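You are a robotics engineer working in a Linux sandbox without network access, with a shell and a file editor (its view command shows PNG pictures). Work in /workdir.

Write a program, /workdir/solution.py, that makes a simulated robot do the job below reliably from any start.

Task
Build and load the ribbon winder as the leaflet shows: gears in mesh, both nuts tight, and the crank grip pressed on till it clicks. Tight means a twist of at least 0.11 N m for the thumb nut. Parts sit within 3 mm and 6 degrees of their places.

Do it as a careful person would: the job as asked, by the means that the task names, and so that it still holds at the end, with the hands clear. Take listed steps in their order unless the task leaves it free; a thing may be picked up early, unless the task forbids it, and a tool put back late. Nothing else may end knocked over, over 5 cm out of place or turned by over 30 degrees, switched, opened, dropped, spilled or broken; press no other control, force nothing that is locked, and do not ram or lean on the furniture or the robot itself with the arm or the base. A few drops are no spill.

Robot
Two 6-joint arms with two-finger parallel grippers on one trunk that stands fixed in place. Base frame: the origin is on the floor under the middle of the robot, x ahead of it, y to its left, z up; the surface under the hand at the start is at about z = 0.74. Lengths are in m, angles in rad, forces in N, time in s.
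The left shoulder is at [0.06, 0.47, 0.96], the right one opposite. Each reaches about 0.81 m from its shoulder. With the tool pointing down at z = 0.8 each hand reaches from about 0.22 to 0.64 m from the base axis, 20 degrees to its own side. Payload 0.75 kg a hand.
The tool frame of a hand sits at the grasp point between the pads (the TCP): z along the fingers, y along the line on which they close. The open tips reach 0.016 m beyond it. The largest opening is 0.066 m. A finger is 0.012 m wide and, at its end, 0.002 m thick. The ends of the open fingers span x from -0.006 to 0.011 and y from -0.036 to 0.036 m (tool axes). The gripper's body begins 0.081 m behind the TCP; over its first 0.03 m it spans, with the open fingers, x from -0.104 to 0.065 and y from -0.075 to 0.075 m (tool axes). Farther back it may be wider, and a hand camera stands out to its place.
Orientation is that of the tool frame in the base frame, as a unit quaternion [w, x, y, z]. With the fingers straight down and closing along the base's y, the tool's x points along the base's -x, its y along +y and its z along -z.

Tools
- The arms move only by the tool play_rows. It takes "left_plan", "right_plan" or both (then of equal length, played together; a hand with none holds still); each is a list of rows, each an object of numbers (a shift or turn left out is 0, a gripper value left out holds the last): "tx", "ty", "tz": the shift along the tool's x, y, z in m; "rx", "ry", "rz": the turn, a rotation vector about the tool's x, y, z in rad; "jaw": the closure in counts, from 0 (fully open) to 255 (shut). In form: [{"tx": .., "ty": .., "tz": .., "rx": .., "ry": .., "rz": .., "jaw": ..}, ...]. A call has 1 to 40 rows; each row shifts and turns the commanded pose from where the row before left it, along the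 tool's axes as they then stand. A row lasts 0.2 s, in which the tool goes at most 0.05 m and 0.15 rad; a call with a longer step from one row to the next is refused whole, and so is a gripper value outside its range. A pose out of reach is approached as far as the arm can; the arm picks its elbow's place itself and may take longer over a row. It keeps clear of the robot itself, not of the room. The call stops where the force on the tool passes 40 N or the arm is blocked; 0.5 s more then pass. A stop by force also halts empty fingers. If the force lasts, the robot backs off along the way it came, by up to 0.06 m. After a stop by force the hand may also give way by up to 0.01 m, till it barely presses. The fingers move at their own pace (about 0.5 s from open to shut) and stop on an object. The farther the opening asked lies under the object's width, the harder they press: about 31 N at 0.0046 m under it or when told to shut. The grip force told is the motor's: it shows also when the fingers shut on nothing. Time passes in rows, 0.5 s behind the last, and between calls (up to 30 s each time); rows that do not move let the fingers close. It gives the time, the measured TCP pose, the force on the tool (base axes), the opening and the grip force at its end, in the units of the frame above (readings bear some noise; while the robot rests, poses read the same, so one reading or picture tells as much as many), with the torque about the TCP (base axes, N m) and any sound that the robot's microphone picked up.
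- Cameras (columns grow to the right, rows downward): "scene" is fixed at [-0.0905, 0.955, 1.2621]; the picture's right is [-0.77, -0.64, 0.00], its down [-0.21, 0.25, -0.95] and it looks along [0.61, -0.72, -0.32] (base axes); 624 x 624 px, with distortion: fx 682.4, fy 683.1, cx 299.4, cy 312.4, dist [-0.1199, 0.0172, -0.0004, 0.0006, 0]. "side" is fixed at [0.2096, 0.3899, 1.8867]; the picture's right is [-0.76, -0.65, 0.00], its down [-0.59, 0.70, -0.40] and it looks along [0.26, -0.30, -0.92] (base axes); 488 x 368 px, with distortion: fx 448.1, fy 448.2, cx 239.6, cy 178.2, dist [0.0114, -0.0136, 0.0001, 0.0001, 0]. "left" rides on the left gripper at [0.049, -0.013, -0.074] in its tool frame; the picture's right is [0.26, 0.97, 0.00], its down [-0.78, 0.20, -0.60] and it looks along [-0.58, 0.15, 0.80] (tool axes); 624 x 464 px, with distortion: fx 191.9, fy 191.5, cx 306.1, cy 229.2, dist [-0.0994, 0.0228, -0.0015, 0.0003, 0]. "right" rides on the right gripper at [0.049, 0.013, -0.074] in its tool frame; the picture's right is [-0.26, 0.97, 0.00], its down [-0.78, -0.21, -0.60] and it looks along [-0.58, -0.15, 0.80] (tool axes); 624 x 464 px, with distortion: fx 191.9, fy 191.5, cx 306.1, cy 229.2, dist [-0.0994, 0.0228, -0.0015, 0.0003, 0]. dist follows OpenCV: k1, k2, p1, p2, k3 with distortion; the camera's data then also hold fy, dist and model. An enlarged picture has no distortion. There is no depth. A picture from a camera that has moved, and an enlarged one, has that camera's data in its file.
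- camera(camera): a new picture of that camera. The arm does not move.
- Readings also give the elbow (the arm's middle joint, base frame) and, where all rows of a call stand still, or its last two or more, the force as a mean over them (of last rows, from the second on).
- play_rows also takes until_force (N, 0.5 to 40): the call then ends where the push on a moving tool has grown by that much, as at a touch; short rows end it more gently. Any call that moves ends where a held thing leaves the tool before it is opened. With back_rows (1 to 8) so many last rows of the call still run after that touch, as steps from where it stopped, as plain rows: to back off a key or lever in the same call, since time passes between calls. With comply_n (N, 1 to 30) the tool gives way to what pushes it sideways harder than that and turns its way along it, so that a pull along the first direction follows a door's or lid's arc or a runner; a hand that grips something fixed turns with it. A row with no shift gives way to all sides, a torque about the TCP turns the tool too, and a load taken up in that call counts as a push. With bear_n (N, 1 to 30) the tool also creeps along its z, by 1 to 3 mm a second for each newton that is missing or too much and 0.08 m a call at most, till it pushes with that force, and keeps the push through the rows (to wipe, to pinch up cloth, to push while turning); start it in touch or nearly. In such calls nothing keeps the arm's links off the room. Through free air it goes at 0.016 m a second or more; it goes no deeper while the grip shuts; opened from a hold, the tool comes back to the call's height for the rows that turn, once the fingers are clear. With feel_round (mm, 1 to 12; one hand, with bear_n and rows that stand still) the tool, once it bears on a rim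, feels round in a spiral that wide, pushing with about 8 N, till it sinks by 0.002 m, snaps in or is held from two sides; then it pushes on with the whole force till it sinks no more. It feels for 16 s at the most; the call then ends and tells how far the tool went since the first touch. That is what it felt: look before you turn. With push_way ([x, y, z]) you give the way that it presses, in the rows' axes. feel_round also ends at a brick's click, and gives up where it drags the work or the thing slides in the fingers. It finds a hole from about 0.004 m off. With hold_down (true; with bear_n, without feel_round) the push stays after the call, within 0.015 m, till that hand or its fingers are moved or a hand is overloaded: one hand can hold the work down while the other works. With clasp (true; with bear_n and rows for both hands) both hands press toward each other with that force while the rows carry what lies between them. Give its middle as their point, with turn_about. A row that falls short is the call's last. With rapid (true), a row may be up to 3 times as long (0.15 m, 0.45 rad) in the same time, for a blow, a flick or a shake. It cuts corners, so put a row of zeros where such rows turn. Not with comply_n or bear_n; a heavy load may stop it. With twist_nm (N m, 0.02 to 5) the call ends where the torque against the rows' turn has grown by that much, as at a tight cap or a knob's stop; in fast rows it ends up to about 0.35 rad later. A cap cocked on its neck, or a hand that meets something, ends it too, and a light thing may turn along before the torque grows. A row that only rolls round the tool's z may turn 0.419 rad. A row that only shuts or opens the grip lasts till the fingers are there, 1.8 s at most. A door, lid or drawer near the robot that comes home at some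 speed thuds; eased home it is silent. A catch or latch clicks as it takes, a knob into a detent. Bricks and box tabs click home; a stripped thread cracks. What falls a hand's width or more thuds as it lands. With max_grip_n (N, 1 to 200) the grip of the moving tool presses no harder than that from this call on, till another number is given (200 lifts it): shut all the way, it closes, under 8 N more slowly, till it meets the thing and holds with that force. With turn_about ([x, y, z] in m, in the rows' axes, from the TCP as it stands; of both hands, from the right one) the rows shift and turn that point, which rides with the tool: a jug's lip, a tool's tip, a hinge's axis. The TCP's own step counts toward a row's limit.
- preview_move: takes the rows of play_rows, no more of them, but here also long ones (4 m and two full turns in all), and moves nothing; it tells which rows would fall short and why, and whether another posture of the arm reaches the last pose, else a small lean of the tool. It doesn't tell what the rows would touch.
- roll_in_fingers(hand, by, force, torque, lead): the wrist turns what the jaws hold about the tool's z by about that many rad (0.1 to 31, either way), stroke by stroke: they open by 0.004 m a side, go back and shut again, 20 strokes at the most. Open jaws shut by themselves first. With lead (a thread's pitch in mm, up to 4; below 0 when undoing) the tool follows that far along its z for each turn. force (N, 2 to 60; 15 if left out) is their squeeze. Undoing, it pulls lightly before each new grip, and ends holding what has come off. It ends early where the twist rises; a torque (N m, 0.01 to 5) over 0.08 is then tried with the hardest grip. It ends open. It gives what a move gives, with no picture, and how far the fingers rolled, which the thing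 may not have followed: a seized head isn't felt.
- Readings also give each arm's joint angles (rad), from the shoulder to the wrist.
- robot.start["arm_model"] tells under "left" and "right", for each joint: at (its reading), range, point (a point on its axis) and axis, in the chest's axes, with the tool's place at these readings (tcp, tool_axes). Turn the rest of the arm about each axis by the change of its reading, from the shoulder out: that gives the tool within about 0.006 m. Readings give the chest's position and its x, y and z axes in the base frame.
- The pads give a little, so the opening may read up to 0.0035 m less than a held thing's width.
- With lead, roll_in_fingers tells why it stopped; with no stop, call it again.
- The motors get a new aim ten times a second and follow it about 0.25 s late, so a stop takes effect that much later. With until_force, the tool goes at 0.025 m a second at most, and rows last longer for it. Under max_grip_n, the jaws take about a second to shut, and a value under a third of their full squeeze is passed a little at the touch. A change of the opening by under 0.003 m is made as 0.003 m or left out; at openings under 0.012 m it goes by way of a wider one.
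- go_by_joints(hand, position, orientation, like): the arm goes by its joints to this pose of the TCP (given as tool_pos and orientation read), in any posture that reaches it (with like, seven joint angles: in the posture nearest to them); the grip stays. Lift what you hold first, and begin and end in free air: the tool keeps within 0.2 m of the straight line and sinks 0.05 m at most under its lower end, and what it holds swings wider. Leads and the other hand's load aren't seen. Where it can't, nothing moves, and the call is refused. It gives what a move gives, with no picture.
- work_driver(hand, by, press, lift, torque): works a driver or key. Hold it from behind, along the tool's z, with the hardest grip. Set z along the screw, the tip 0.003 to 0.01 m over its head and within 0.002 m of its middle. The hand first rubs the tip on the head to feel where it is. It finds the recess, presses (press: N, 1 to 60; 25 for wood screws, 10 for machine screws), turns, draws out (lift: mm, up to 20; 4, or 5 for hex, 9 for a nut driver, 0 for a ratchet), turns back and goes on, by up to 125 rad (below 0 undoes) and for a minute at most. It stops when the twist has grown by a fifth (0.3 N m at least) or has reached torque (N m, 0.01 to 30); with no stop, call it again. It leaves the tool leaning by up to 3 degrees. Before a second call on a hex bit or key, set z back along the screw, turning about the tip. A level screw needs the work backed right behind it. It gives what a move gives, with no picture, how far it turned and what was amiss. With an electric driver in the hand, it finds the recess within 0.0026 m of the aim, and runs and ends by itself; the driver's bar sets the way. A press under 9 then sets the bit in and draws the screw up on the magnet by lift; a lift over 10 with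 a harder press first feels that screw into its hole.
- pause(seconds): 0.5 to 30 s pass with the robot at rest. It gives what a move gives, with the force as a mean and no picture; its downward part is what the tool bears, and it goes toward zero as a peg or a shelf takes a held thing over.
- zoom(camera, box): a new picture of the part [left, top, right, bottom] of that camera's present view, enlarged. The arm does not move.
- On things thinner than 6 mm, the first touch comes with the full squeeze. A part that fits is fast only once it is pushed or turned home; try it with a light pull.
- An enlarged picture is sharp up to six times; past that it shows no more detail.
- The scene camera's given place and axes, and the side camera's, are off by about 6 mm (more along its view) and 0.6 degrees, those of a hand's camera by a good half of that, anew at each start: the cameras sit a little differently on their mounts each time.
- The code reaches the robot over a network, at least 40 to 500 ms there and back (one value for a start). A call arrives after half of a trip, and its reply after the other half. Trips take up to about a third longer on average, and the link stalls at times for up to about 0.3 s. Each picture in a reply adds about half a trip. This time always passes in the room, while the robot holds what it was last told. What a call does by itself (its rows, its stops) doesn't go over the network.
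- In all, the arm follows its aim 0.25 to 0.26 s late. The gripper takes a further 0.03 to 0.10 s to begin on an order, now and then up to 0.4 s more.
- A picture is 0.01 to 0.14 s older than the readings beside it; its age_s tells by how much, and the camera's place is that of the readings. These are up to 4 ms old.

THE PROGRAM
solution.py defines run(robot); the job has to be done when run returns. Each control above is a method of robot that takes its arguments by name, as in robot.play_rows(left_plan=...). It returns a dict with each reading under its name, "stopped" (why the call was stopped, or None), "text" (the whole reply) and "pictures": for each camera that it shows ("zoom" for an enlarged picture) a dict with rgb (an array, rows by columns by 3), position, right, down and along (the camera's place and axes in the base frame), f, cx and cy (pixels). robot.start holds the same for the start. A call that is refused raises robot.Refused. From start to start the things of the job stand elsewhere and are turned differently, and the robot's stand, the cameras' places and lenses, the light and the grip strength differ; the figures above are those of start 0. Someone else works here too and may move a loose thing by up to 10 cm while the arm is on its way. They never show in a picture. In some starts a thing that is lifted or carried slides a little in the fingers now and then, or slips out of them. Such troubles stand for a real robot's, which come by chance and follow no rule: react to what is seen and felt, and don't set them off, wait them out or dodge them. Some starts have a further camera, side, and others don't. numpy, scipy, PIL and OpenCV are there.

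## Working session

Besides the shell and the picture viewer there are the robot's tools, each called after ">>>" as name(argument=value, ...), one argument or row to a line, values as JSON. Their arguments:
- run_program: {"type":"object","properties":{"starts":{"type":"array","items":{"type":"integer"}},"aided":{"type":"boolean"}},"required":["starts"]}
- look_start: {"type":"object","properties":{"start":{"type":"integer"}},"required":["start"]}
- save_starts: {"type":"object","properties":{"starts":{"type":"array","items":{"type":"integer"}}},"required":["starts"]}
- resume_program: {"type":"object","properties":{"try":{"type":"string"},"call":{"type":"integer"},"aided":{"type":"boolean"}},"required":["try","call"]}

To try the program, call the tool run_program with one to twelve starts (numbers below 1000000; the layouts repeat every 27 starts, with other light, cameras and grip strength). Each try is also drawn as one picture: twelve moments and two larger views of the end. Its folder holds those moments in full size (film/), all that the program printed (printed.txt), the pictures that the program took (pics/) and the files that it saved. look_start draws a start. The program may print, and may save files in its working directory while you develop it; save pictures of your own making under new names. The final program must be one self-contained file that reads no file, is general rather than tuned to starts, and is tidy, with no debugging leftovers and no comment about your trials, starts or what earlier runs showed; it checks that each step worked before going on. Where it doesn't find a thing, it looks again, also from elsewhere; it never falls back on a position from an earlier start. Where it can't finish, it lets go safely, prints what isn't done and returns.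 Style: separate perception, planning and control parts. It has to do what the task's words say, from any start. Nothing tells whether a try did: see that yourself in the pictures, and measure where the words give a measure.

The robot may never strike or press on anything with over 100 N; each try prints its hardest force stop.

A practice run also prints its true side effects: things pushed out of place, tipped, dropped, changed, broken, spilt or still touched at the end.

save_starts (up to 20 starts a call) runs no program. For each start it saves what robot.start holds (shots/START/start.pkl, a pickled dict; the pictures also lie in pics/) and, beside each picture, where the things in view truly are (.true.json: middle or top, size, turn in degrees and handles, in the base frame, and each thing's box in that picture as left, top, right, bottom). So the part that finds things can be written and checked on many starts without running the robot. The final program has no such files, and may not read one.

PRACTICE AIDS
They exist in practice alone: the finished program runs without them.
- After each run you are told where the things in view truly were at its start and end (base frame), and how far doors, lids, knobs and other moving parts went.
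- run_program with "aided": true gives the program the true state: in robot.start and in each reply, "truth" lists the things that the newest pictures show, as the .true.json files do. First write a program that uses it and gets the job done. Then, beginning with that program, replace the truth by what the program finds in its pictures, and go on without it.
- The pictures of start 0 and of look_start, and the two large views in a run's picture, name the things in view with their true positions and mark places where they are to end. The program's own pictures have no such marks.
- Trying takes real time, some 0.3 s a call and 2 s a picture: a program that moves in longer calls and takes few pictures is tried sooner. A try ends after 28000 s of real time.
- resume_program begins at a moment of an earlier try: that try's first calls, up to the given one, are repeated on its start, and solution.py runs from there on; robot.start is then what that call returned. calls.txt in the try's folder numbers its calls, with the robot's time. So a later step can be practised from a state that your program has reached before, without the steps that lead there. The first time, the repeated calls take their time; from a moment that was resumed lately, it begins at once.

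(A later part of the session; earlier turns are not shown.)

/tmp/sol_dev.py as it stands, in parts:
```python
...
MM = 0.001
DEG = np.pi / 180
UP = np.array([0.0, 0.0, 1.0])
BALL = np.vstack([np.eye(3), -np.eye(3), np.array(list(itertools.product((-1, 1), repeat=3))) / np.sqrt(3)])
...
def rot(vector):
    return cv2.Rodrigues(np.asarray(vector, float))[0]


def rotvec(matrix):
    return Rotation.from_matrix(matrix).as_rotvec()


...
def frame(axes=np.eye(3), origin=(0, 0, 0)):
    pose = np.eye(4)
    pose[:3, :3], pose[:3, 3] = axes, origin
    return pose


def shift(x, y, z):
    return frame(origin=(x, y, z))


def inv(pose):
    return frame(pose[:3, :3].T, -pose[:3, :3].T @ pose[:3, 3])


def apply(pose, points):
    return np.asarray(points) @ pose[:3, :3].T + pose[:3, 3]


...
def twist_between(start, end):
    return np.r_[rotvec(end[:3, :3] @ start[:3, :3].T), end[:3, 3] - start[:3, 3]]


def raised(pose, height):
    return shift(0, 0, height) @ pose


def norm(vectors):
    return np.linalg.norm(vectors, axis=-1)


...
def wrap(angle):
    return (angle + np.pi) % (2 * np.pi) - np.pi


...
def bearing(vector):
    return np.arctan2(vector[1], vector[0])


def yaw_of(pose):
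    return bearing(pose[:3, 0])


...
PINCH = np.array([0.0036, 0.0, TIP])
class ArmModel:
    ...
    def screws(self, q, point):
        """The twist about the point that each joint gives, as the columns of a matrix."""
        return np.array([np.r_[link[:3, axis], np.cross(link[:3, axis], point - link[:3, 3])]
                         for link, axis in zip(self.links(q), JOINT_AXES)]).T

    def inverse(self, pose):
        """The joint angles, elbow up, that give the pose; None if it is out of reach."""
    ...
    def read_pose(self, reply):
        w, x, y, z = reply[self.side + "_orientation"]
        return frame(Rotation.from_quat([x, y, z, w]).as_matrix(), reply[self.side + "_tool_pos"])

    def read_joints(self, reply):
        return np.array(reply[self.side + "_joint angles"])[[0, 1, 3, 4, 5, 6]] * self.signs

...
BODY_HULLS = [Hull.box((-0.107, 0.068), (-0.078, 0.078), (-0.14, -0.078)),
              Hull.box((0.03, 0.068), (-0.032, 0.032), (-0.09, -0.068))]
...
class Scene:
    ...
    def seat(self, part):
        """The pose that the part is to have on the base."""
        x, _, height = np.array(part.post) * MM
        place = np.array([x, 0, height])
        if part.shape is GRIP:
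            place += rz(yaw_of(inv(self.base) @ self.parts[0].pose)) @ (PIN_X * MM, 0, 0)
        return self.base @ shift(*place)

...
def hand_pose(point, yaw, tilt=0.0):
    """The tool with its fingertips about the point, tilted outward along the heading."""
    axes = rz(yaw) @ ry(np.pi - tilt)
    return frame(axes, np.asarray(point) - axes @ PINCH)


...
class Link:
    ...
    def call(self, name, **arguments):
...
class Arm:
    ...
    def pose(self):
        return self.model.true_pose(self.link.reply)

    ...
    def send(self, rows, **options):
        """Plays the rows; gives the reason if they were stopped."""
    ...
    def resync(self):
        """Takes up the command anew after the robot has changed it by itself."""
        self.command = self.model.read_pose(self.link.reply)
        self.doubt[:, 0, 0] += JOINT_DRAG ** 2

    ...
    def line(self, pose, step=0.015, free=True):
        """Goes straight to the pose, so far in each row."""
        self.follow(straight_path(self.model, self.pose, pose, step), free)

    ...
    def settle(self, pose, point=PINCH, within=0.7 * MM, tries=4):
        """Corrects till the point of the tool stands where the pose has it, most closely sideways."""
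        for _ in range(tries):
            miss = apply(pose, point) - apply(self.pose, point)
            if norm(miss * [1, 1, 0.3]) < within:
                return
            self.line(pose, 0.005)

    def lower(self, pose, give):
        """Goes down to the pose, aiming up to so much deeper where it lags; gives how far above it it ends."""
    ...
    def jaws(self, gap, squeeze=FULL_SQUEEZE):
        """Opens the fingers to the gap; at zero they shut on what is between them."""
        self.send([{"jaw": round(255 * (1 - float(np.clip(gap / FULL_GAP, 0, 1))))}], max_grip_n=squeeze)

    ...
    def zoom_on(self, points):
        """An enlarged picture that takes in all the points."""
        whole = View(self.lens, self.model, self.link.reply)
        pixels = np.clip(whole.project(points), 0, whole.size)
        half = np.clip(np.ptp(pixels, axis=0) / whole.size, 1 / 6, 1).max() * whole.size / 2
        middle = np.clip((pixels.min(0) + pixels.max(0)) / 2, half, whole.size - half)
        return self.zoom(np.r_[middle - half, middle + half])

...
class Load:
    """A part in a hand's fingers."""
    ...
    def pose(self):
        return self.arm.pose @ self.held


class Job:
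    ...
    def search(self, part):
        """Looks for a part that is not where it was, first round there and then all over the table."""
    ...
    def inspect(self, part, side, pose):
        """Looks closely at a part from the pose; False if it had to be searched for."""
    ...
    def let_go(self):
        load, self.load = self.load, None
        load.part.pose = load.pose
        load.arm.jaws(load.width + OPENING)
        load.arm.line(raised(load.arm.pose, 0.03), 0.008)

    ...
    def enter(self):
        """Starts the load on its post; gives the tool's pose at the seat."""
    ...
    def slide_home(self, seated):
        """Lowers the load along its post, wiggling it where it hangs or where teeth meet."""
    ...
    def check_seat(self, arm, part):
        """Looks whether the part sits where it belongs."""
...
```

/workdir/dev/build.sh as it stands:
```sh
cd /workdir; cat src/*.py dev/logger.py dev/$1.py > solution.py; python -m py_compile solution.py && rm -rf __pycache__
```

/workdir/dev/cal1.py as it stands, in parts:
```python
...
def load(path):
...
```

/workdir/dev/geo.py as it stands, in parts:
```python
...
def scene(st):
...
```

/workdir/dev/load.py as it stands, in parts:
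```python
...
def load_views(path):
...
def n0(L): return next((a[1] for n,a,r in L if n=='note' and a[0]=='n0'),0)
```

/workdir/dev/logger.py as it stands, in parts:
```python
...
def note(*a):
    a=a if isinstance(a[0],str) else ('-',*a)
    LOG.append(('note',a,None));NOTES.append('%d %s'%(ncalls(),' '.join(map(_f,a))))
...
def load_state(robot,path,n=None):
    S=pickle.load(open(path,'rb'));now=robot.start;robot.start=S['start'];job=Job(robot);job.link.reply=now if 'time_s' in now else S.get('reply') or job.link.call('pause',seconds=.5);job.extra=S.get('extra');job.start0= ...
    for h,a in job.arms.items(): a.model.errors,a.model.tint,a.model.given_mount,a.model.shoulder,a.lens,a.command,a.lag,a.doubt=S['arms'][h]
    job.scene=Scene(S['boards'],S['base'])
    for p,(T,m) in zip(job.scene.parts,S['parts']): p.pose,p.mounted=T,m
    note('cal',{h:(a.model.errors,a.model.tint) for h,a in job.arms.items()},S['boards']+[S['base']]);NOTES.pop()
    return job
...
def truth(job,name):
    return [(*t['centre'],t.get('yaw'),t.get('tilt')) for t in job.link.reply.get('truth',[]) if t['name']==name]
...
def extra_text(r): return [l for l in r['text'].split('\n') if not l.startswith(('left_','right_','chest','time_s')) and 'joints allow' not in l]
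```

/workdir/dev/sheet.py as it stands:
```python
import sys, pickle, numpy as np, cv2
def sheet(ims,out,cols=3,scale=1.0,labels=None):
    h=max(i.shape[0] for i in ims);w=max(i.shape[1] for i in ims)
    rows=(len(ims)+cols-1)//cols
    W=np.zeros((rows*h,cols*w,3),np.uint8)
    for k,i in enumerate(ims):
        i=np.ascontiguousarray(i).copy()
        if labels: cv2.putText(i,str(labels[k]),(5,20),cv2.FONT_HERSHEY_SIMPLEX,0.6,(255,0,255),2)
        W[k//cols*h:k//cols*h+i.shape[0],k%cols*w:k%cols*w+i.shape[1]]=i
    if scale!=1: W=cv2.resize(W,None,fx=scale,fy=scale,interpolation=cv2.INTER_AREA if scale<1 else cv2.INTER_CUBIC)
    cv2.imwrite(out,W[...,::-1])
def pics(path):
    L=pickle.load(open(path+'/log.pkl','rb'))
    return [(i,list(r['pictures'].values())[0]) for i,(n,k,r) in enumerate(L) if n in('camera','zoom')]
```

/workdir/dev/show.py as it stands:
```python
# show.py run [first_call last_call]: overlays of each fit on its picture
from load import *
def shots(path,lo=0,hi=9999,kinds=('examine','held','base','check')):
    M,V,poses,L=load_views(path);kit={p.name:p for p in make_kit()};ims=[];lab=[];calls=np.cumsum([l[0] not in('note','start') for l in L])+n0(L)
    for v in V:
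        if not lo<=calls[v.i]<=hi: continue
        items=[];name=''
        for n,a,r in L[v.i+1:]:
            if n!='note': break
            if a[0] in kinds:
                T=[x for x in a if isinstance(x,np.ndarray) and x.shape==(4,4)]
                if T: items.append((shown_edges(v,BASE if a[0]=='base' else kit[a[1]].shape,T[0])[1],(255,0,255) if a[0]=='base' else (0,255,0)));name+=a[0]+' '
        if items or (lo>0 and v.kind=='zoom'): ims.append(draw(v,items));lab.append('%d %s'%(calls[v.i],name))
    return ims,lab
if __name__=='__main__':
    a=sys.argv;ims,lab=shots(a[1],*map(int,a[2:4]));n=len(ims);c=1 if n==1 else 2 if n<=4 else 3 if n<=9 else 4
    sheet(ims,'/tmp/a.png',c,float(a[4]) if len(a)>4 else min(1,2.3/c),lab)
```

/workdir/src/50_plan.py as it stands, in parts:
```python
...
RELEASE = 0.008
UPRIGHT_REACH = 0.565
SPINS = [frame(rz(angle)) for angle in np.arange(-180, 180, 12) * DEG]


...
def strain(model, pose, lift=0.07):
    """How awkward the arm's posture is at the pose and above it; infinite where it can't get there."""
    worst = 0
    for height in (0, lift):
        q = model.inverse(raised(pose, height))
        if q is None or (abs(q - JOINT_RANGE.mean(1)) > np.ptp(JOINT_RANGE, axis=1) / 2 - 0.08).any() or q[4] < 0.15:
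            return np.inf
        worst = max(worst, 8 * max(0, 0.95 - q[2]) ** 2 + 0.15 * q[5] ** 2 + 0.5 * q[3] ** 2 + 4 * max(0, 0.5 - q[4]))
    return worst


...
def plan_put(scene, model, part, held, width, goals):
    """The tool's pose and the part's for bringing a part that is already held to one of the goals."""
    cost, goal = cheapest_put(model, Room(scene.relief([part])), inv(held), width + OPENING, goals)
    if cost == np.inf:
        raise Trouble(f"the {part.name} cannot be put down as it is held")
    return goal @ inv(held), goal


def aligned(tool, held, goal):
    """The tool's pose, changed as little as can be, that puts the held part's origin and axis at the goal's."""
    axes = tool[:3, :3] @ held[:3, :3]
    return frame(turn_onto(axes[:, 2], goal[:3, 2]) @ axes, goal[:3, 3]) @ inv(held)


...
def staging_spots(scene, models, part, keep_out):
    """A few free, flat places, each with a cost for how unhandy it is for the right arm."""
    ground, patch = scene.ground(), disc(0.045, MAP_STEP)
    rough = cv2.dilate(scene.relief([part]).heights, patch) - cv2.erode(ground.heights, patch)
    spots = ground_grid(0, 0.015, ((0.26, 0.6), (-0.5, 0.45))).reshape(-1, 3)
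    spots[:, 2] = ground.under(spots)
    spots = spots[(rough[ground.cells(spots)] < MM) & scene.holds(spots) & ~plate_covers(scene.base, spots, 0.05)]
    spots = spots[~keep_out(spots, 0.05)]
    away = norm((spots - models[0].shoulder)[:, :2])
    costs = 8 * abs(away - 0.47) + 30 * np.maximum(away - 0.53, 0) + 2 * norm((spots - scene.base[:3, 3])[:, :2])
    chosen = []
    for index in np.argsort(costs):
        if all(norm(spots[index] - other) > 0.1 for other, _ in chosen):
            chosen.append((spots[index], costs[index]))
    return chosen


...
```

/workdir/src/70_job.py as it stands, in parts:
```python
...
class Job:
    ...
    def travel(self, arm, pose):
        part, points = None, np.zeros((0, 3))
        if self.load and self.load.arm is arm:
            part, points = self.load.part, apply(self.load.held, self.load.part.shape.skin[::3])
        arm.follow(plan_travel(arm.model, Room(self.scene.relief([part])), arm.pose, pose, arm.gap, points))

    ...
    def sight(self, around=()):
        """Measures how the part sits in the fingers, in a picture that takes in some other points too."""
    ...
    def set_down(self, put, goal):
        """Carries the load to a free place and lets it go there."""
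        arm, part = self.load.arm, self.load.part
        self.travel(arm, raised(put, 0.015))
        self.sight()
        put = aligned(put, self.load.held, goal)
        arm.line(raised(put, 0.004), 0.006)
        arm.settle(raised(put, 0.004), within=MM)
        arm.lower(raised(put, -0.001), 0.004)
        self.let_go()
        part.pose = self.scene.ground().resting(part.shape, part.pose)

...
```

View /tmp/a.png

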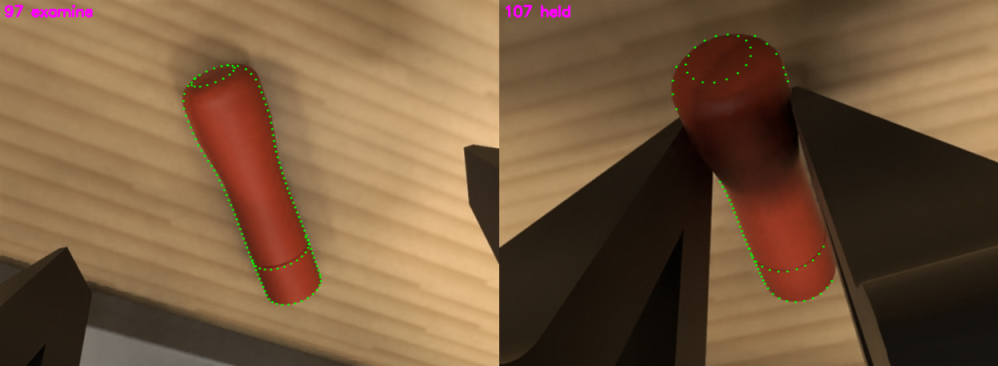

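```bash
cd /workdir; cat > dev/e20.py <<'E'
@guarded
def run(robot):
    job=load_state(robot,'/workdir/runs/026_start1/state_pin.pkl');P=job.scene.parts;g=P[7];arm=job.arms['right']
    import re
    def row(step): return dict(zip(("tx","ty","tz","rx","ry","rz"),np.r_[step[:3,3],rotvec(step[:3,:3])].tolist()))
    for y in (0.05,-0.05,-0.15,-0.25,-0.35):
      out=[]
      for yaw,tilt in ((0,0),(90,0),(180,0),(-90,0),(0,25),(0,45),(180,-25),(180,-45),(60,45)):
        T=hand_pose((0.40,y,0.77),yaw*DEG,tilt*DEG);rows=[row(inv(arm.command)@T)]+[row(inv(T)@shift(-0.007,0,0)@T)]*39
        try:
            t=job.link.call('preview_move',right_plan=rows)['text'];m=re.search(r'row (\d+): ([^;]*)',t)
            out.append('%d/%d:%s'%(yaw,tilt,'%d%s'%(400-7*(int(m.group(1))-1),'B' if 'body' in m.group(2) else '('+m.group(2)[:14]+')') if m else 'ok'))
        except Trouble as e: out.append(str(e)[:60])
      note('y',y,' '.join(out))
    note(t[:400])
    job.inspect(g,'right',hand_pose(g.centre+0.03*UP,0))
    axis=g.pose[:3,2];pt=apply(g.pose,43*MM*UP)
    yaw=bearing(axis);yaw=yaw if abs(wrap(yaw-0.5))<np.pi/2 else yaw+np.pi
    take=hand_pose(pt-4.5*MM*UP,yaw)
    arm.jaws(0.03);arm.line(raised(take,.015));arm.settle(raised(take,.015));arm.line(take,.004);arm.settle(take,tries=2)
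    arm.jaws(0,2);note('gap',arm.gap,job.link.reply['right_gripper_force'],truth(job,g.name))
    for h in (10,20,30,45,60):
        arm.line(raised(take,h*MM),.004);note(h,arm.gap,job.link.reply['right_gripper_force'],truth(job,g.name))
    for i in range(3):
        job.link.call('pause',seconds=2);note(arm.gap,truth(job,g.name))
    arm.jaws(0,1)
    for i in range(3):
        job.link.call('pause',seconds=2);note(arm.gap,job.link.reply['right_gripper_force'],truth(job,g.name))
    arm.zoom_on(apply(arm.pose,PINCH)+0.04*BALL)
E
sh dev/build.sh e20
```

```text
(no output)
```

>>> resume_program(
  try="026_start1",
  call=94,
  aided=true,
)

```text
start 1: the program ran to its end; ended at 239 s after 67 calls; force stops 0; side effects: winder grip is still touched; picture: runs/028_start1/film.png
truly, at the start (base frame, m): winder base middle [0.545, 0.011, 0.783], turned -114.0 degrees; large gear middle [0.615, -0.205, 0.766], turned -90.0 degrees; small gear middle [0.62, -0.31, 0.763], turned -90.0 degrees; geared spindle middle [0.62, 0.248, 0.785], turned -88.0 degrees; empty core middle [0.532, 0.243, 0.766], turned -96.0 degrees; top flange middle [0.616, 0.353, 0.76], turned -88.0 degrees; supply roll middle [0.537, 0.33, 0.766], turned -104.0 degrees; thumb nut middle [0.44, -0.257, 0.76], turned -3.0 degrees; thumb nut middle [0.532, -0.26, 0.76], turned -123.0 degrees; crank grip middle [0.385, -0.268, 0.747], turned -176.0 degrees; gear board middle [0.555, -0.25, 0.747], turned -90.0 degrees; spool board middle [0.553, 0.296, 0.747], turned -88.0 degrees
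truly, at the end (base frame, m): winder base middle [0.384, -0.023, 0.783], turned -104.0 degrees; large gear middle [0.367, -0.093, 0.765], turned -105.0 degrees; small gear middle [0.62, -0.31, 0.763], turned -90.0 degrees; geared spindle middle [0.62, 0.248, 0.785], turned -88.0 degrees; empty core middle [0.532, 0.243, 0.766], turned -96.0 degrees; top flange middle [0.616, 0.353, 0.76], turned -88.0 degrees; supply roll middle [0.537, 0.33, 0.766], turned -104.0 degrees; thumb nut middle [0.44, -0.257, 0.76], turned -3.0 degrees; thumb nut middle [0.532, -0.26, 0.76], turned -123.0 degrees; crank grip middle [0.386, -0.269, 0.808], turned 174.0 degrees; gear board middle [0.555, -0.25, 0.747], turned -90.0 degrees; hair clip box middle [0.31, -0.655, 0.756], turned -90.0 degrees; spool board middle [0.553, 0.296, 0.747], turned -88.0 degrees; satin petal box middle [0.21, -0.655, 0.755], turned -91.0 degrees; label feeder middle [0.441, -0.7, 0.777], turned -90.0 degrees
```

```bash
cd /workdir; cut -c1-420 runs/028_start1/notes.txt
```

```text
103 y 0.05 0/0:400(joint 2 at its) 90/0:400(joint 2 at its) 180/0:400(joint 2 at its) -90/0:400(joint 6 at its) 0/25:253B 0/45:281B 180/-25:309B 180/-45:344B 60/45:372(the arm can't )
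112 y -0.05 0/0:190B 90/0:225B 180/0:197B -90/0:400(joint 6 at its) 0/25:253B 0/45:281B 180/-25:316B 180/-45:344B 60/45:295(joint 4, 6 at )
121 y -0.15 0/0:190B 90/0:225B 180/0:197B -90/0:400(joint 6 at its) 0/25:253B 0/45:281B 180/-25:316B 180/-45:344B 60/45:274B
130 y -0.25 0/0:190B 90/0:232B 180/0:197B -90/0:400(joint 6 at its) 0/25:260B 0/45:281B 180/-25:316B 180/-45:344B 60/45:281(joint 6 at its)
139 y -0.35 0/0:190B 90/0:232B 180/0:197B -90/0:400(joint 6 at its) 0/25:260B 0/45:316(joint 6 at its) 180/-25:323B 180/-45:344B 60/45:295(joint 6 at its)
139 right hand would fall short: row 16, 17, 18, 19, 20, 21, 22, 23, 24, 25, 26, 27, 28, 29, 30, 31, 32, 33, 34, 35, 36, 37, 38, 39, 40 (row 16: joint 6 at its end (1 is at the shoulder); short by 0.007 m and 0.0 rad; no clear posture reaches the last pose from here)
142 examine crank grip 0.66 <398.7 -255.8 747.3 y-142 l88.5>
148 gap 0.0144 1.7 [(0.385, -0.268, 0.747, 172.0, 88)]
149 - 10 0.0144 1.6 [(0.386, -0.268, 0.759, 165.0, 89)]
150 - 20 0.0144 1.2 [(0.385, -0.267, 0.768, 161.0, 89)]
151 - 30 0.0144 1.6 [(0.385, -0.267, 0.778, 166.0, 89)]
152 - 45 0.0144 1.5 [(0.385, -0.268, 0.792, 165.0, 89)]
153 - 60 0.0144 1.8 [(0.384, -0.269, 0.807, 175.0, 88)]
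154 - 0.0144 [(0.385, -0.269, 0.807, 174.0, 88)]
155 - 0.0144 [(0.385, -0.269, 0.807, 174.0, 88)]
156 - 0.0144 [(0.385, -0.269, 0.807, 174.0, 88)]
158 - 0.0144 1.9 [(0.386, -0.269, 0.808, 174.0, 88)]
159 - 0.0144 1.5 [(0.386, -0.269, 0.808, 174.0, 88)]
160 - 0.0144 1.5 [(0.386, -0.269, 0.808, 174.0, 88)]
```

```bash
cd /workdir; python - <<'E'
def sub(path,a,b,cnt=1):
    s=open(path).read(); assert s.count(a)>=1,(path,a); open(path,'w').write(s.replace(a,b,cnt))
sub('src/50_plan.py','''    worst = 0
    for height in (0, lift):''','''    if apply(pose, BODY_HULLS[0].corners)[:, 0].min() < TRUNK_FRONT:
        return np.inf
    worst = 0
    for height in (0, lift):''')
sub('src/50_plan.py','''UPRIGHT_REACH = 0.565
''','''UPRIGHT_REACH = 0.565
TRUNK_FRONT = 0.165
''')
sub('src/50_plan.py','((0.26, 0.6), (-0.5, 0.45))','((0.3, 0.6), (-0.5, 0.45))')
sub('src/70_job.py','''        arm, part = self.load.arm, self.load.part
        self.travel(arm, raised(put, 0.015))
        self.sight()
        put = aligned(put, self.load.held, goal)
''','''        arm, part = self.load.arm, self.load.part
        for _ in range(3):
            self.travel(arm, raised(put, 0.02))
            self.sight()
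            planned, put = put, aligned(put, self.load.held, goal)
            if norm(twist_between(planned, put)[:3]) < 5 * DEG:
                break
            put, goal = plan_put(self.scene, arm.model, part, self.load.held, self.load.width, [(goal, 0)])
''')
E
sh dev/build.sh e19
```

```text
(no output)
```

>>> resume_program(
  try="026_start1",
  call=94,
  aided=true,
)

```text
start 1: the program ran to its end; ended at 319 s after 70 calls; force stops 0; side effects: none; picture: runs/029_start1/film.png
truly, at the start (base frame, m): winder base middle [0.545, 0.011, 0.783], turned -114.0 degrees; large gear middle [0.615, -0.205, 0.766], turned -90.0 degrees; small gear middle [0.62, -0.31, 0.763], turned -90.0 degrees; geared spindle middle [0.62, 0.248, 0.785], turned -88.0 degrees; empty core middle [0.532, 0.243, 0.766], turned -96.0 degrees; top flange middle [0.616, 0.353, 0.76], turned -88.0 degrees; supply roll middle [0.537, 0.33, 0.766], turned -104.0 degrees; thumb nut middle [0.44, -0.257, 0.76], turned -3.0 degrees; thumb nut middle [0.532, -0.26, 0.76], turned -123.0 degrees; crank grip middle [0.385, -0.268, 0.747], turned -176.0 degrees; gear board middle [0.555, -0.25, 0.747], turned -90.0 degrees; spool board middle [0.553, 0.296, 0.747], turned -88.0 degrees
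truly, at the end (base frame, m): winder base middle [0.384, -0.023, 0.783], turned -104.0 degrees; large gear middle [0.367, -0.092, 0.765], turned -103.0 degrees; small gear middle [0.62, -0.31, 0.763], turned -90.0 degrees; geared spindle middle [0.62, 0.248, 0.785], turned -88.0 degrees; empty core middle [0.532, 0.243, 0.766], turned -96.0 degrees; top flange middle [0.616, 0.353, 0.76], turned -88.0 degrees; supply roll middle [0.537, 0.33, 0.766], turned -104.0 degrees; thumb nut middle [0.44, -0.257, 0.76], turned -3.0 degrees; thumb nut middle [0.532, -0.26, 0.76], turned -123.0 degrees; crank grip middle [0.363, -0.113, 0.789], turned -46.0 degrees; gear board middle [0.555, -0.25, 0.747], turned -90.0 degrees; spool board middle [0.553, 0.296, 0.747], turned -88.0 degrees
Traceback (most recent call last):
  File "solution.py", line 2009, in run
    try: f(Logger(robot))
         ~^^^^^^^^^^^^^^^
  File "solution.py", line 2024, in run
    job.check_seat(arm,P[7])
    ~~~~~~~~~~~~~~^^^^^^^^^^
  File "solution.py", line 1888, in check_seat
    raise Trouble(f"the {part.name} sits too high")
<run_path>.Trouble: the crank grip sits too high
```

```bash
cd /workdir; cut -c1-220 runs/029_start1/notes.txt
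```

```text
97 examine crank grip 0.51 <398.4 -255.9 747.8 y-140 l88.8>
104 take crank grip (-0.0 -0.0 0.0|0.4 -0.4 -0.1)
106 gap 0.0133
109 held crank grip 0.66 <507.6 -295.1 780.1 y-142 l89.4>
119 examine crank grip 0.65 <511.8 -294.3 762.2 y-15 l89.8>
123 take crank grip (-0.2 -0.0 -0.1|0.3 -0.7 -1.3)
125 gap 0.0133
128 held crank grip 0.52 <512.6 -321.7 767.7 y-96 l3.4>
136 examine crank grip 0.5 <509.3 -318.0 755.6 y-0 l2.5>
141 take crank grip (-0.1 -0.0 -0.1|-0.2 -0.2 -1.2)
143 gap 0.0133
146 held crank grip 0.65 <359.9 -119.7 842.4 y27 l1.5>
147 base 0.67 <380.9 -24.8 742.2 y-104 l0.6> (0.0 0.1 0.2|-0.5 0.6 1.1)
149 held crank grip 0.62 <358.8 -116.1 783.2 y28 l0.8>
149 base 0.63 <380.9 -24.9 742.3 y-104 l0.7> (0.1 -0.1 -0.0|0.1 -0.1 0.1)
152 offer [-0.5 0.3 4.2]
152 - [(0.362, -0.114, 0.803, -50.0, 3)] [(0.367, -0.093, 0.765, -105.0, 0)] <357.5 -116.6 764.2 y-104 l0.7>
152 state offer
153 down 3 [-2.2 1.2 11.6] [-0.5 0.3 1.6] [(0.363, -0.113, 0.799, -50.0, 2)] []
154 down 6 [-2.8 1.6 11.3] [-1.2 -2.4 3.2] [(0.363, -0.113, 0.798, -50.0, 1)] []
155 down 9 [-5.1 2.7 10.7] [5.1 5.0 8.9] [(0.364, -0.112, 0.798, -50.0, 2)] []
156 down 12 [-6.4 3.5 10.5] [0.7 1.0 7.8] [(0.364, -0.111, 0.798, -49.0, 4)] []
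157 down 15 [-7.7 3.8 10.4] [1.4 1.8 7.9] [(0.365, -0.11, 0.798, -49.0, 5)] []
158 down 18 [-3.8 1.5 1.7] [-3.2 -3.3 2.0] [(0.362, -0.113, 0.789, -48.0, 4)] []
159 down 21 [-4.5 2.2 1.0] [-2.9 -2.2 5.4] [(0.363, -0.112, 0.788, -49.0, 4)] []
160 down 24 [-5.3 3.1 0.7] [-1.7 -0.9 11.8] [(0.363, -0.112, 0.788, -48.0, 5)] []
161 down 28 [-5.6 3.9 0.6] [-4.6 -6.7 12.8] [(0.364, -0.112, 0.788, -49.0, 5)] []
164 base 0.61 <380.6 -25.1 741.6 y-104 l0.3> (-0.3 0.4 0.0|-0.3 -0.2 -0.6)
164 check crank grip 0.68 <357.0 -117.0 769.9 y-104 l0.2> <0.4 -0.3 5.7 y-0 l0.5>
```

```bash
cd /workdir; cat > dev/t.py <<'E'
from load import *
def cmds(path,side='right'):
    "replays commands; yields (call, command pose, reply)"
    M,V,poses,L=load_views(path);m=M[side];n=n0(L);cmd=None;out=[]
    if n==0: cmd=m.read_pose(L[0][2])
    else: cmd=pickle.load(open(STATE,'rb'))['arms'][side][5]
    for nm,a,r in L[(2 if n else 1):]:
        if nm=='note': continue
        n+=1
        if nm=='play_rows' and side+'_plan' in a:
            for w in a[side+'_plan']:
                cmd=cmd@frame(rot([w.get(k,0) for k in('rx','ry','rz')]),[w.get(k,0) for k in('tx','ty','tz')])
            if r['stopped'] or 'feel_round' in a: cmd=m.read_pose(r)
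            out.append((n,cmd,r))
    return m,out
STATE='runs/026_start1/state_pin.pkl'
for path in ('runs/029_start1','runs/026_start1'):
  m,out=cmds(path);X=[];Y=[];G=[]
  for n,cmd,r in out:
    q=m.read_joints(r);T=m.read_pose(r);qc=m.inverse(cmd);qm=m.inverse(T)
    tau=m.screws(q,T[:3,3]).T@np.r_[r['right_ft_torque'],r['right_wrist_force']]
    X.append(tau);Y.append(qc-qm)
    if 150<=n<=161 or (path[5:8]=='026' and 40<n<56): print(n,np.round((qc-qm)*1000),np.round(tau,2))
E
python dev/t.py
```

```text
150 [ -4.  -5.  -6.   3.   8. -11.] [ 0.17 -0.07 -0.93  0.11 -0.5   0.01]
151 [-4. -5. -6.  3.  3. -3.] [0.17 0.55 0.82 0.03 0.32 0.01]
152 [ -4.  -2.  -4.   2.   6. -10.] [ 0.25 -0.96 -0.61  0.15 -0.22  0.02]
153 [ -4.   3.  -3.   4.   3. -12.] [-0.27 -1.18  0.07 -0.07  0.46 -0.02]
154 [ -5.   8.  -2.   5.   8. -12.] [-0.31 -4.94 -4.69 -0.17 -1.29 -0.04]
155 [-2. 13. -0.  0.  8. -2.] [ 0.06 -3.99 -2.64  0.02 -0.47 -0.01]
156 [-4. 19.  1.  3.  7. -5.] [ 0.06 -3.97 -2.84  0.02 -0.48 -0.03]
157 [-4.  9. -4.  2.  3. -3.] [ 0.16 -0.54  0.9   0.07  0.64  0.01]
158 [ -4.  15.  -6.   3.   6. -12.] [ 0.33 -2.22 -0.3   0.2   0.45  0.06]
159 [-2. 19. -3.  1.  1. -3.] [ 0.37 -5.17 -2.28  0.19  0.36 -0.01]
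160 [-2. 27. -2.  3. -4. -7.] [-0.37 -4.92 -0.43 -0.08  1.41  0.02]
161 [-2. 16. -1.  2. -6. -7.] [-0.62 -0.59  0.34 -0.24  0.53 -0.03]
41 [ 41. -20.  22.   6.   4.   1.] [-5.37 -2.66 -5.18 -0.78 -2.87 -0.08]
42 [ 47. -16.  15.  13.   5.  -7.] [-7.08 -3.24 -4.5  -0.87 -2.2   0.01]
43 [ 30. -13.  11.  25.   0. -16.] [-4.57 -2.53 -3.81 -0.48 -1.67  0.04]
44 [ 36. -19.  19.  27.  -2. -18.] [-5.69 -2.39 -4.83 -0.61 -2.33  0.  ]
45 [ 37. -18.  18.  37.  -2. -25.] [-5.33 -2.2  -4.45 -0.55 -2.04 -0.02]
46 [ 40. -21.  22.  26.  -5. -13.] [-6.13 -1.52 -4.09 -0.6  -1.95 -0.05]
47 [ 41. -22.  21.  46.  -2. -37.] [-6.39 -3.01 -4.44 -0.54 -1.97 -0.02]
48 [ 36. -23.  21.  48.  -2. -42.] [-5.16 -1.87 -4.85 -0.39 -2.14 -0.04]
49 [  5. -23.  19.  40.   0. -39.] [-1.53 -3.09 -6.42 -0.09 -2.73 -0.02]
50 [-19. -22.  15.  28.   3. -23.] [ 3.37 -2.08 -5.07  0.1  -2.12 -0.05]
51 [-35. -21.  13.  39.   1. -39.] [ 4.28 -2.51 -5.03  0.17 -2.03 -0.01]
52 [-40. -17.   5.  42.   1. -47.] [ 5.28 -1.29 -2.48  0.18 -0.91 -0.04]
53 [-35. -12.  -1.  34.  -6. -36.] [ 4.76 -1.38 -0.76  0.17 -0.16 -0.05]
54 [  0.  -7.   3.  54.  -3. -57.] [-0.57 -0.33 -0.48  0.03 -0.09  0.06]
55 [ -1.  -7.   3.  11.  -2. -12.] [ 0.33 -0.19 -0.37 -0.03 -0.09 -0.05]
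```

```bash
cd /workdir; cat > dev/e21.py <<'E'
@guarded
def run(robot):
    job=load_state(robot,'/workdir/runs/029_start1/state_offer.pkl');P=job.scene.parts;g=P[7];side,w,held,seated=job.extra;arm=job.arms[side]
    job.load=L=Load(arm,g,w,held)
    def rep(*a): note(*a,(inv(job.scene.seat(g))@L.pose)[:3,3],arm.force,truth(job,g.name),truth(job,'large gear')[0][3],truth(job,'winder base'),extra_text(job.link.reply))
    rep('start')
    seated=job.enter();rep('entered')
    job.slide_home(seated);rep('home')
    for F in (8,14,20,26,30):
        if not arm.send([{}]*12,bear_n=F): arm.resync()
        rep('bear',F)
    job.let_go();rep('free')
    job.check_seat(arm,g)
E
sh dev/build.sh e21
```

```text
(no output)
```

>>> resume_program(
  try="029_start1",
  call=152,
  aided=true,
)

```text
start 1: the program ran to its end; ended at 335 s after 20 calls; force stops 0; side effects: none; picture: runs/030_start1/film.png
truly, at the start (base frame, m): winder base middle [0.545, 0.011, 0.783], turned -114.0 degrees; large gear middle [0.615, -0.205, 0.766], turned -90.0 degrees; small gear middle [0.62, -0.31, 0.763], turned -90.0 degrees; geared spindle middle [0.62, 0.248, 0.785], turned -88.0 degrees; empty core middle [0.532, 0.243, 0.766], turned -96.0 degrees; top flange middle [0.616, 0.353, 0.76], turned -88.0 degrees; supply roll middle [0.537, 0.33, 0.766], turned -104.0 degrees; thumb nut middle [0.44, -0.257, 0.76], turned -3.0 degrees; thumb nut middle [0.532, -0.26, 0.76], turned -123.0 degrees; crank grip middle [0.385, -0.268, 0.747], turned -176.0 degrees; gear board middle [0.555, -0.25, 0.747], turned -90.0 degrees; spool board middle [0.553, 0.296, 0.747], turned -88.0 degrees
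truly, at the end (base frame, m): winder base middle [0.384, -0.023, 0.783], turned -104.0 degrees; large gear middle [0.367, -0.092, 0.765], turned -95.0 degrees; small gear middle [0.62, -0.31, 0.763], turned -90.0 degrees; geared spindle middle [0.62, 0.248, 0.785], turned -88.0 degrees; empty core middle [0.532, 0.243, 0.766], turned -96.0 degrees; top flange middle [0.616, 0.353, 0.76], turned -88.0 degrees; supply roll middle [0.537, 0.33, 0.766], turned -104.0 degrees; thumb nut middle [0.44, -0.257, 0.76], turned -3.0 degrees; thumb nut middle [0.532, -0.26, 0.76], turned -123.0 degrees; crank grip middle [0.365, -0.114, 0.788], turned -46.0 degrees; gear board middle [0.555, -0.25, 0.747], turned -90.0 degrees; spool board middle [0.553, 0.296, 0.747], turned -88.0 degrees
Traceback (most recent call last):
  File "solution.py", line 2009, in run
    try: f(Logger(robot))
         ~^^^^^^^^^^^^^^^
  File "solution.py", line 2027, in run
    job.check_seat(arm,g)
    ~~~~~~~~~~~~~~^^^^^^^
  File "solution.py", line 1885, in check_seat
    raise Trouble(f"the {part.name} is not on its post")
<run_path>.Trouble: the crank grip is not on its post
```

```bash
cd /workdir; cut -c1-320 runs/030_start1/notes.txt
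```

```text
152 start [-0.6 0.2 16.6] [-1.5 -2.0 -1.4] [(0.362, -0.114, 0.803, -50.0, 3)] -105 [(0.384, -0.023, 0.783, -104.0, 0)] []
153 held crank grip 0.62 <357.6 -116.3 781.2 y28 l0.9>
153 base 0.63 <380.8 -24.8 742.8 y-104 l0.9> (0.2 -0.1 -0.0|-0.2 0.1 0.5)
158 offer [-0.1 0.3 1.7]
160 entry -5.82 [-1.3 -2.3 -0.9]
160 entered [-0.4 0.5 6.2] [-1.3 -2.3 -0.9] [(0.362, -0.114, 0.793, -50.0, 2)] -103 [(0.384, -0.023, 0.783, -104.0, 0)] []
161 slide [-0.8 1.1 1.8] [-0.9 -0.6 2.6]
162 slide [-1.2 1.4 2.0] [-2.8 -4.4 1.3]
164 slide [-1.3 2.4 0.1] [-0.4 -0.2 4.3]
164 home [-1.3 2.4 0.1] [-0.4 -0.2 4.3] [(0.363, -0.114, 0.788, -49.0, 1)] -100 [(0.384, -0.023, 0.783, -104.0, 0)] []
165 bear 8 [-3.2 3.8 0.3] [0.2 -1.4 9.2] [(0.364, -0.113, 0.788, -49.0, 1)] -100 [(0.384, -0.023, 0.783, -104.0, 0)] []
166 bear 14 [-3.9 4.4 0.3] [-4.2 -6.0 15.6] [(0.365, -0.113, 0.788, -48.0, 2)] -99 [(0.384, -0.023, 0.783, -104.0, 0)] []
167 bear 20 [-7.6 6.7 -18.4] [-2.7 -4.2 16.0] [(0.364, -0.114, 0.787, -46.0, 1)] -97 [(0.384, -0.023, 0.783, -104.0, 0)] []
168 bear 26 [-9.2 7.6 -20.5] [-8.6 -13.7 27.9] [(0.365, -0.114, 0.788, -46.0, 0)] -96 [(0.384, -0.023, 0.783, -104.0, 0)] []
169 bear 30 [-9.5 8.4 -20.8] [-9.0 -14.4 33.3] [(0.366, -0.113, 0.788, -46.0, 1)] -95 [(0.384, -0.023, 0.783, -104.0, 0)] []
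171 free [-3.1 11.7 -17.6] [0.2 -1.2 -0.7] [(0.365, -0.114, 0.788, -46.0, 0)] -95 [(0.384, -0.023, 0.783, -104.0, 0)] []
172 base 0.59 <380.4 -25.0 741.0 y-104 l0.6> (-0.5 -0.1 0.1|-0.3 -0.3 -1.8)
172 check crank grip 0.2 <357.5 -116.2 766.7 y-104 l0.5> <-0.5 0.3 3.3 y0 l0.2>
```

```bash
cd /workdir; python - <<'E'
import pickle,glob
L=pickle.load(open('runs/030_start1/log.pkl','rb'))
r=[r for n,a,r in L if n=='play_rows'][-4];print(list(r));print(r['text']);print([t for t in r['truth'] if 'grip' in t['name']])
seen=set()
for f in glob.glob('runs/*/log.pkl'):
    for n,a,r in pickle.load(open(f,'rb')):
        if r and 'text' in r:
            for l in r['text'].split('\n'):
                if any(w in l.lower() for w in('sound','click','thud','hear','microph')): seen.add((f[5:8],l[:150]))
print(sorted(seen))
E
ls start0/pics; ls dev/*.png /tmp/*.png 2>/dev/null | head -30
```

```text
['stopped', 'text', 'time_s', 'left_tool_pos', 'left_orientation', 'left_wrist_force', 'left_mean force', 'left_ft_torque', 'left_finger_gap', 'left_gripper_force', 'left_joint angles', 'left_elbow', 'right_tool_pos', 'right_orientation', 'right_wrist_force', 'right_mean force', 'right_ft_torque', 'right_finger_gap', 'right_gripper_force', 'right_joint angles', 'right_elbow', "right joints allow a turn about the tool's z of", 'chest position', 'chest axes', 'truth', 'pictures']
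time_s: 328.1
left_tool_pos: [0.3012, 0.4521, 1.0163]
left_orientation: [0.003, -0.055, 0.998, 0.0]
left_wrist_force: [0.2, 0.2, -0.4]
left_mean force: [-0.13, 0.0, -0.06]
left_ft_torque: [-0.02, -0.06, 0.02]
left_finger_gap: 0.0659
left_gripper_force: 0.1
left_joint angles: [0.073, -0.379, 0.0, 2.1, 0.0, 1.417, 0.183]
left_elbow: [0.0041, 0.4739, 1.261]
right_tool_pos: [0.3676, -0.1031, 0.7939]
right_orientation: [0.04, -0.426, 0.904, 0.016]
right_wrist_force: [-8.6, -13.7, 27.9]
right_mean force: [-8.46, -12.17, 27.3]
right_ft_torque: [-0.22, 0.4, 0.08]
right_finger_gap: 0.0113
right_gripper_force: 28.1
right_joint angles: [0.874, 0.613, 0.0, 1.597, -0.007, 0.848, -0.002]
right_elbow: [0.2018, -0.3, 1.171]
right joints allow a turn about the tool's z of: [2.967, -2.967]
chest position: [-0.0005, -0.0002, 0.9601]
chest axes: [[1.0, 0.0, 0.0005], [0.0, 1.0, 0.0002], [-0.0005, -0.0002, 1.0]]
[{'name': 'crank grip', 'centre': [0.365, -0.114, 0.788], 'size': [0.015, 0.015, 0.05], 'yaw': -46.0, 'tilt': 0, 'foot_top_z': [0.763, 0.813]}]
[('030', 'heard: snap')]
000_left.json
000_left.png
000_right.json
000_right.png
000_scene.json
000_scene.png
000_side.json
000_side.png
/tmp/a.png
/tmp/b.png
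/tmp/g13a.png
/tmp/g13b.png
/tmp/g3a.png
/tmp/g3b.png
/tmp/g6a.png
/tmp/g6b.png
/tmp/g7a.png
/tmp/g7b.png
/tmp/ov0.png
/tmp/ov12.png
/tmp/ov18.png
/tmp/ov6.png
```

```bash
cd /workdir; python - <<'E'
import pickle,glob
L=pickle.load(open('runs/030_start1/log.pkl','rb'));k=151
for n,a,r in L[1:]:
    if n=='note': continue
    k+=1
    if 'text' in r and n=='play_rows': print(k,r['time_s'],{x:v for x,v in a.items() if 'plan' not in x},r['right_wrist_force'],r['right_finger_gap'],[t['foot_top_z'] for t in r['truth'] if 'grip' in t['name']],[l for l in r['text'].split('\n') if 'heard' in l],[x for x in r if 'heard' in x])
E
python dev/show.py runs/030_start1 153 172 0.8
```

```text
154 296.6 {} [0.1, 1.1, -0.6] 0.0133 [[0.791, 0.841]] [] []
155 298.9 {} [-3.4, -3.5, -1.6] 0.0133 [[0.777, 0.828]] [] []
156 300.5 {} [3.1, 2.8, -0.6] 0.0133 [[0.778, 0.828]] [] []
157 302.0 {} [0.3, -0.8, -1.7] 0.0133 [[0.775, 0.826]] [] []
158 303.5 {} [-0.9, -1.0, -1.0] 0.0133 [[0.775, 0.826]] [] []
159 305.4 {} [0.6, -0.5, -0.5] 0.0137 [[0.772, 0.822]] [] []
160 307.2 {} [-1.3, -2.3, -0.9] 0.0137 [[0.768, 0.818]] [] []
161 309.4 {} [-0.9, -0.6, 2.6] 0.0137 [[0.763, 0.814]] [] []
162 310.9 {} [-2.8, -4.4, 1.3] 0.0137 [[0.764, 0.814]] [] []
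163 314.2 {} [1.5, -0.4, 11.8] 0.0137 [[0.762, 0.813]] ['heard: snap'] ['heard']
164 315.7 {} [-0.4, -0.2, 4.3] 0.0137 [[0.762, 0.813]] [] []
165 318.8 {'bear_n': 8} [0.2, -1.4, 9.2] 0.0137 [[0.763, 0.813]] [] []
166 321.9 {'bear_n': 14} [-4.2, -6.0, 15.6] 0.0137 [[0.763, 0.813]] [] []
167 325.0 {'bear_n': 20} [-2.7, -4.2, 16.0] 0.0113 [[0.762, 0.813]] [] []
168 328.1 {'bear_n': 26} [-8.6, -13.7, 27.9] 0.0113 [[0.763, 0.813]] [] []
169 331.1 {'bear_n': 30} [-9.0, -14.4, 33.3] 0.0113 [[0.763, 0.813]] [] []
170 332.2 {'max_grip_n': 200} [-2.8, -10.6, 34.4] 0.0296 [[0.762, 0.813]] [] []
171 334.5 {} [0.2, -1.2, -0.7] 0.0304 [[0.763, 0.813]] [] []
```

View /tmp/a.png

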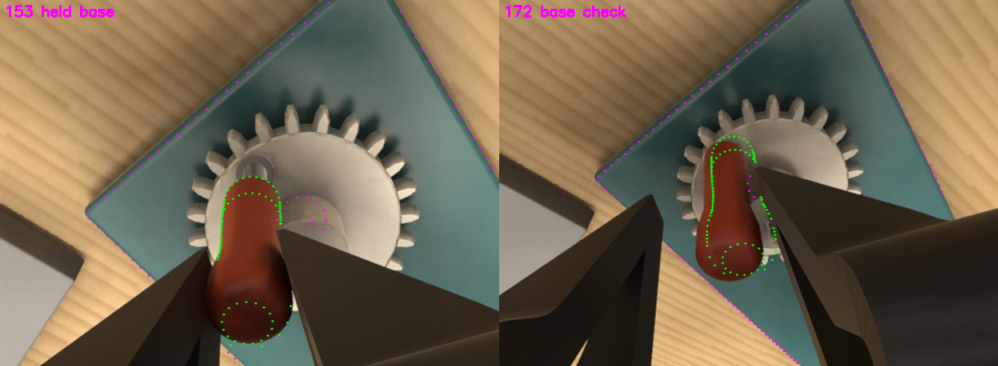

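```bash
cd /workdir; cat > dev/e22.py <<'E'
TOP=False
@guarded
def run(robot):
    job=load_state(robot,'/workdir/runs/029_start1/state_offer.pkl');P=job.scene.parts;g=P[7];side,w,held,seated=job.extra;arm=job.arms[side]
    job.load=L=Load(arm,g,w,held)
    def rep(*a): note(*a,apply(inv(job.scene.seat(g))@arm.pose,PINCH),arm.force,truth(job,g.name),truth(job,'large gear')[0][3],job.link.reply.get('heard'))
    seated=job.enter();rep('entered')
    arm.line(raised(seated,0.001),0.003,free=False);rep('home')
    if TOP:
        job.let_go();arm.jaws(0);T=hand_pose(apply(job.scene.seat(g),52*MM*UP),yaw_of(arm.pose)+np.pi)
        arm.line(raised(T,.004),.005);arm.settle(raised(T,.004));arm.line(T,.003,free=False);rep('top')
    for F in (3,5,7,9,11,14,17)+((22,28) if TOP else ()):
        if not arm.send([{}]*10,bear_n=F,comply_n=2): arm.resync()
        rep('bear',F)
    arm.jaws(0.03);arm.line(raised(arm.pose,.03));rep('free')
E
sh dev/build.sh e22
```

```text
(no output)
```

>>> resume_program(
  try="029_start1",
  call=152,
  aided=true,
)

```text
start 1: the program ran to its end; ended at 326 s after 15 calls; force stops 0; side effects: none; picture: runs/031_start1/film.png
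truly, at the start (base frame, m): winder base middle [0.545, 0.011, 0.783], turned -114.0 degrees; large gear middle [0.615, -0.205, 0.766], turned -90.0 degrees; small gear middle [0.62, -0.31, 0.763], turned -90.0 degrees; geared spindle middle [0.62, 0.248, 0.785], turned -88.0 degrees; empty core middle [0.532, 0.243, 0.766], turned -96.0 degrees; top flange middle [0.616, 0.353, 0.76], turned -88.0 degrees; supply roll middle [0.537, 0.33, 0.766], turned -104.0 degrees; thumb nut middle [0.44, -0.257, 0.76], turned -3.0 degrees; thumb nut middle [0.532, -0.26, 0.76], turned -123.0 degrees; crank grip middle [0.385, -0.268, 0.747], turned -176.0 degrees; gear board middle [0.555, -0.25, 0.747], turned -90.0 degrees; spool board middle [0.553, 0.296, 0.747], turned -88.0 degrees
truly, at the end (base frame, m): winder base middle [0.384, -0.023, 0.783], turned -104.0 degrees; large gear middle [0.367, -0.092, 0.765], turned -94.0 degrees; small gear middle [0.62, -0.31, 0.763], turned -90.0 degrees; geared spindle middle [0.62, 0.248, 0.785], turned -88.0 degrees; empty core middle [0.532, 0.243, 0.766], turned -96.0 degrees; top flange middle [0.616, 0.353, 0.76], turned -88.0 degrees; supply roll middle [0.537, 0.33, 0.766], turned -104.0 degrees; thumb nut middle [0.44, -0.257, 0.76], turned -3.0 degrees; thumb nut middle [0.532, -0.26, 0.76], turned -123.0 degrees; crank grip middle [0.366, -0.114, 0.789], turned -43.0 degrees; gear board middle [0.555, -0.25, 0.747], turned -90.0 degrees; spool board middle [0.553, 0.296, 0.747], turned -88.0 degrees
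```

```bash
cd /workdir; cut -c1-200 runs/031_start1/notes.txt; sed -i 's/^TOP=False/TOP=True/' dev/e22.py; sh dev/build.sh e22
```

```text
153 held crank grip 0.63 <357.6 -116.3 781.1 y28 l0.9>
153 base 0.63 <380.8 -24.8 742.8 y-104 l0.9> (0.2 -0.1 -0.0|-0.2 0.1 0.5)
155 offer [0.1 0.4 2.4]
157 entry -8.317 [1.6 1.0 -1.9]
157 entered [1.3 -0.4 37.5] [1.6 1.0 -1.9] [(0.362, -0.114, 0.791, -50.0, 2)] -103 None
158 home [0.8 -0.2 35.8] [-0.4 -0.8 0.8] [(0.362, -0.114, 0.789, -50.0, 2)] -101 None
159 bear 3 [-0.7 1.6 35.4] [-3.8 -6.0 5.5] [(0.364, -0.113, 0.789, -49.0, 1)] -100 None
160 bear 5 [-1.9 2.1 35.4] [-3.1 -4.2 7.3] [(0.364, -0.113, 0.789, -49.0, 3)] -99 None
161 bear 7 [-2.9 2.8 35.2] [-6.1 -7.8 9.2] [(0.365, -0.112, 0.789, -49.0, 5)] -99 None
162 bear 9 [-3.3 3.3 34.9] [-2.2 -4.3 11.0] [(0.365, -0.112, 0.789, -49.0, 6)] -98 None
163 bear 11 [-3.6 3.6 34.8] [-4.2 -6.4 11.7] [(0.366, -0.112, 0.789, -49.0, 6)] -97 None
164 bear 14 [-4.1 4.4 35.0] [-2.0 -5.4 15.5] [(0.366, -0.112, 0.789, -49.0, 7)] -96 None
165 bear 17 [-4.8 5.4 34.7] [-4.2 -7.1 18.8] [(0.367, -0.112, 0.789, -49.0, 8)] -95 None
167 free [1.3 0.9 33.5] [1.7 1.5 -2.3] [(0.366, -0.114, 0.789, -43.0, 0)] -94 None
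```

>>> resume_program(
  try="029_start1",
  call=152,
  aided=true,
)

```text
start 1: the program ran to its end; ended at 342 s after 22 calls; force stops 0; side effects: none; picture: runs/032_start1/film.png
truly, at the start (base frame, m): winder base middle [0.545, 0.011, 0.783], turned -114.0 degrees; large gear middle [0.615, -0.205, 0.766], turned -90.0 degrees; small gear middle [0.62, -0.31, 0.763], turned -90.0 degrees; geared spindle middle [0.62, 0.248, 0.785], turned -88.0 degrees; empty core middle [0.532, 0.243, 0.766], turned -96.0 degrees; top flange middle [0.616, 0.353, 0.76], turned -88.0 degrees; supply roll middle [0.537, 0.33, 0.766], turned -104.0 degrees; thumb nut middle [0.44, -0.257, 0.76], turned -3.0 degrees; thumb nut middle [0.532, -0.26, 0.76], turned -123.0 degrees; crank grip middle [0.385, -0.268, 0.747], turned -176.0 degrees; gear board middle [0.555, -0.25, 0.747], turned -90.0 degrees; spool board middle [0.553, 0.296, 0.747], turned -88.0 degrees
truly, at the end (base frame, m): winder base middle [0.384, -0.023, 0.783], turned -104.0 degrees; large gear middle [0.367, -0.092, 0.765], turned -94.0 degrees; small gear middle [0.62, -0.31, 0.763], turned -90.0 degrees; geared spindle middle [0.62, 0.248, 0.785], turned -88.0 degrees; empty core middle [0.532, 0.243, 0.766], turned -96.0 degrees; top flange middle [0.616, 0.353, 0.76], turned -88.0 degrees; supply roll middle [0.537, 0.33, 0.766], turned -104.0 degrees; thumb nut middle [0.44, -0.257, 0.76], turned -3.0 degrees; thumb nut middle [0.532, -0.26, 0.76], turned -123.0 degrees; crank grip middle [0.366, -0.114, 0.789], turned -36.0 degrees; gear board middle [0.555, -0.25, 0.747], turned -90.0 degrees; spool board middle [0.553, 0.296, 0.747], turned -88.0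 degrees
```

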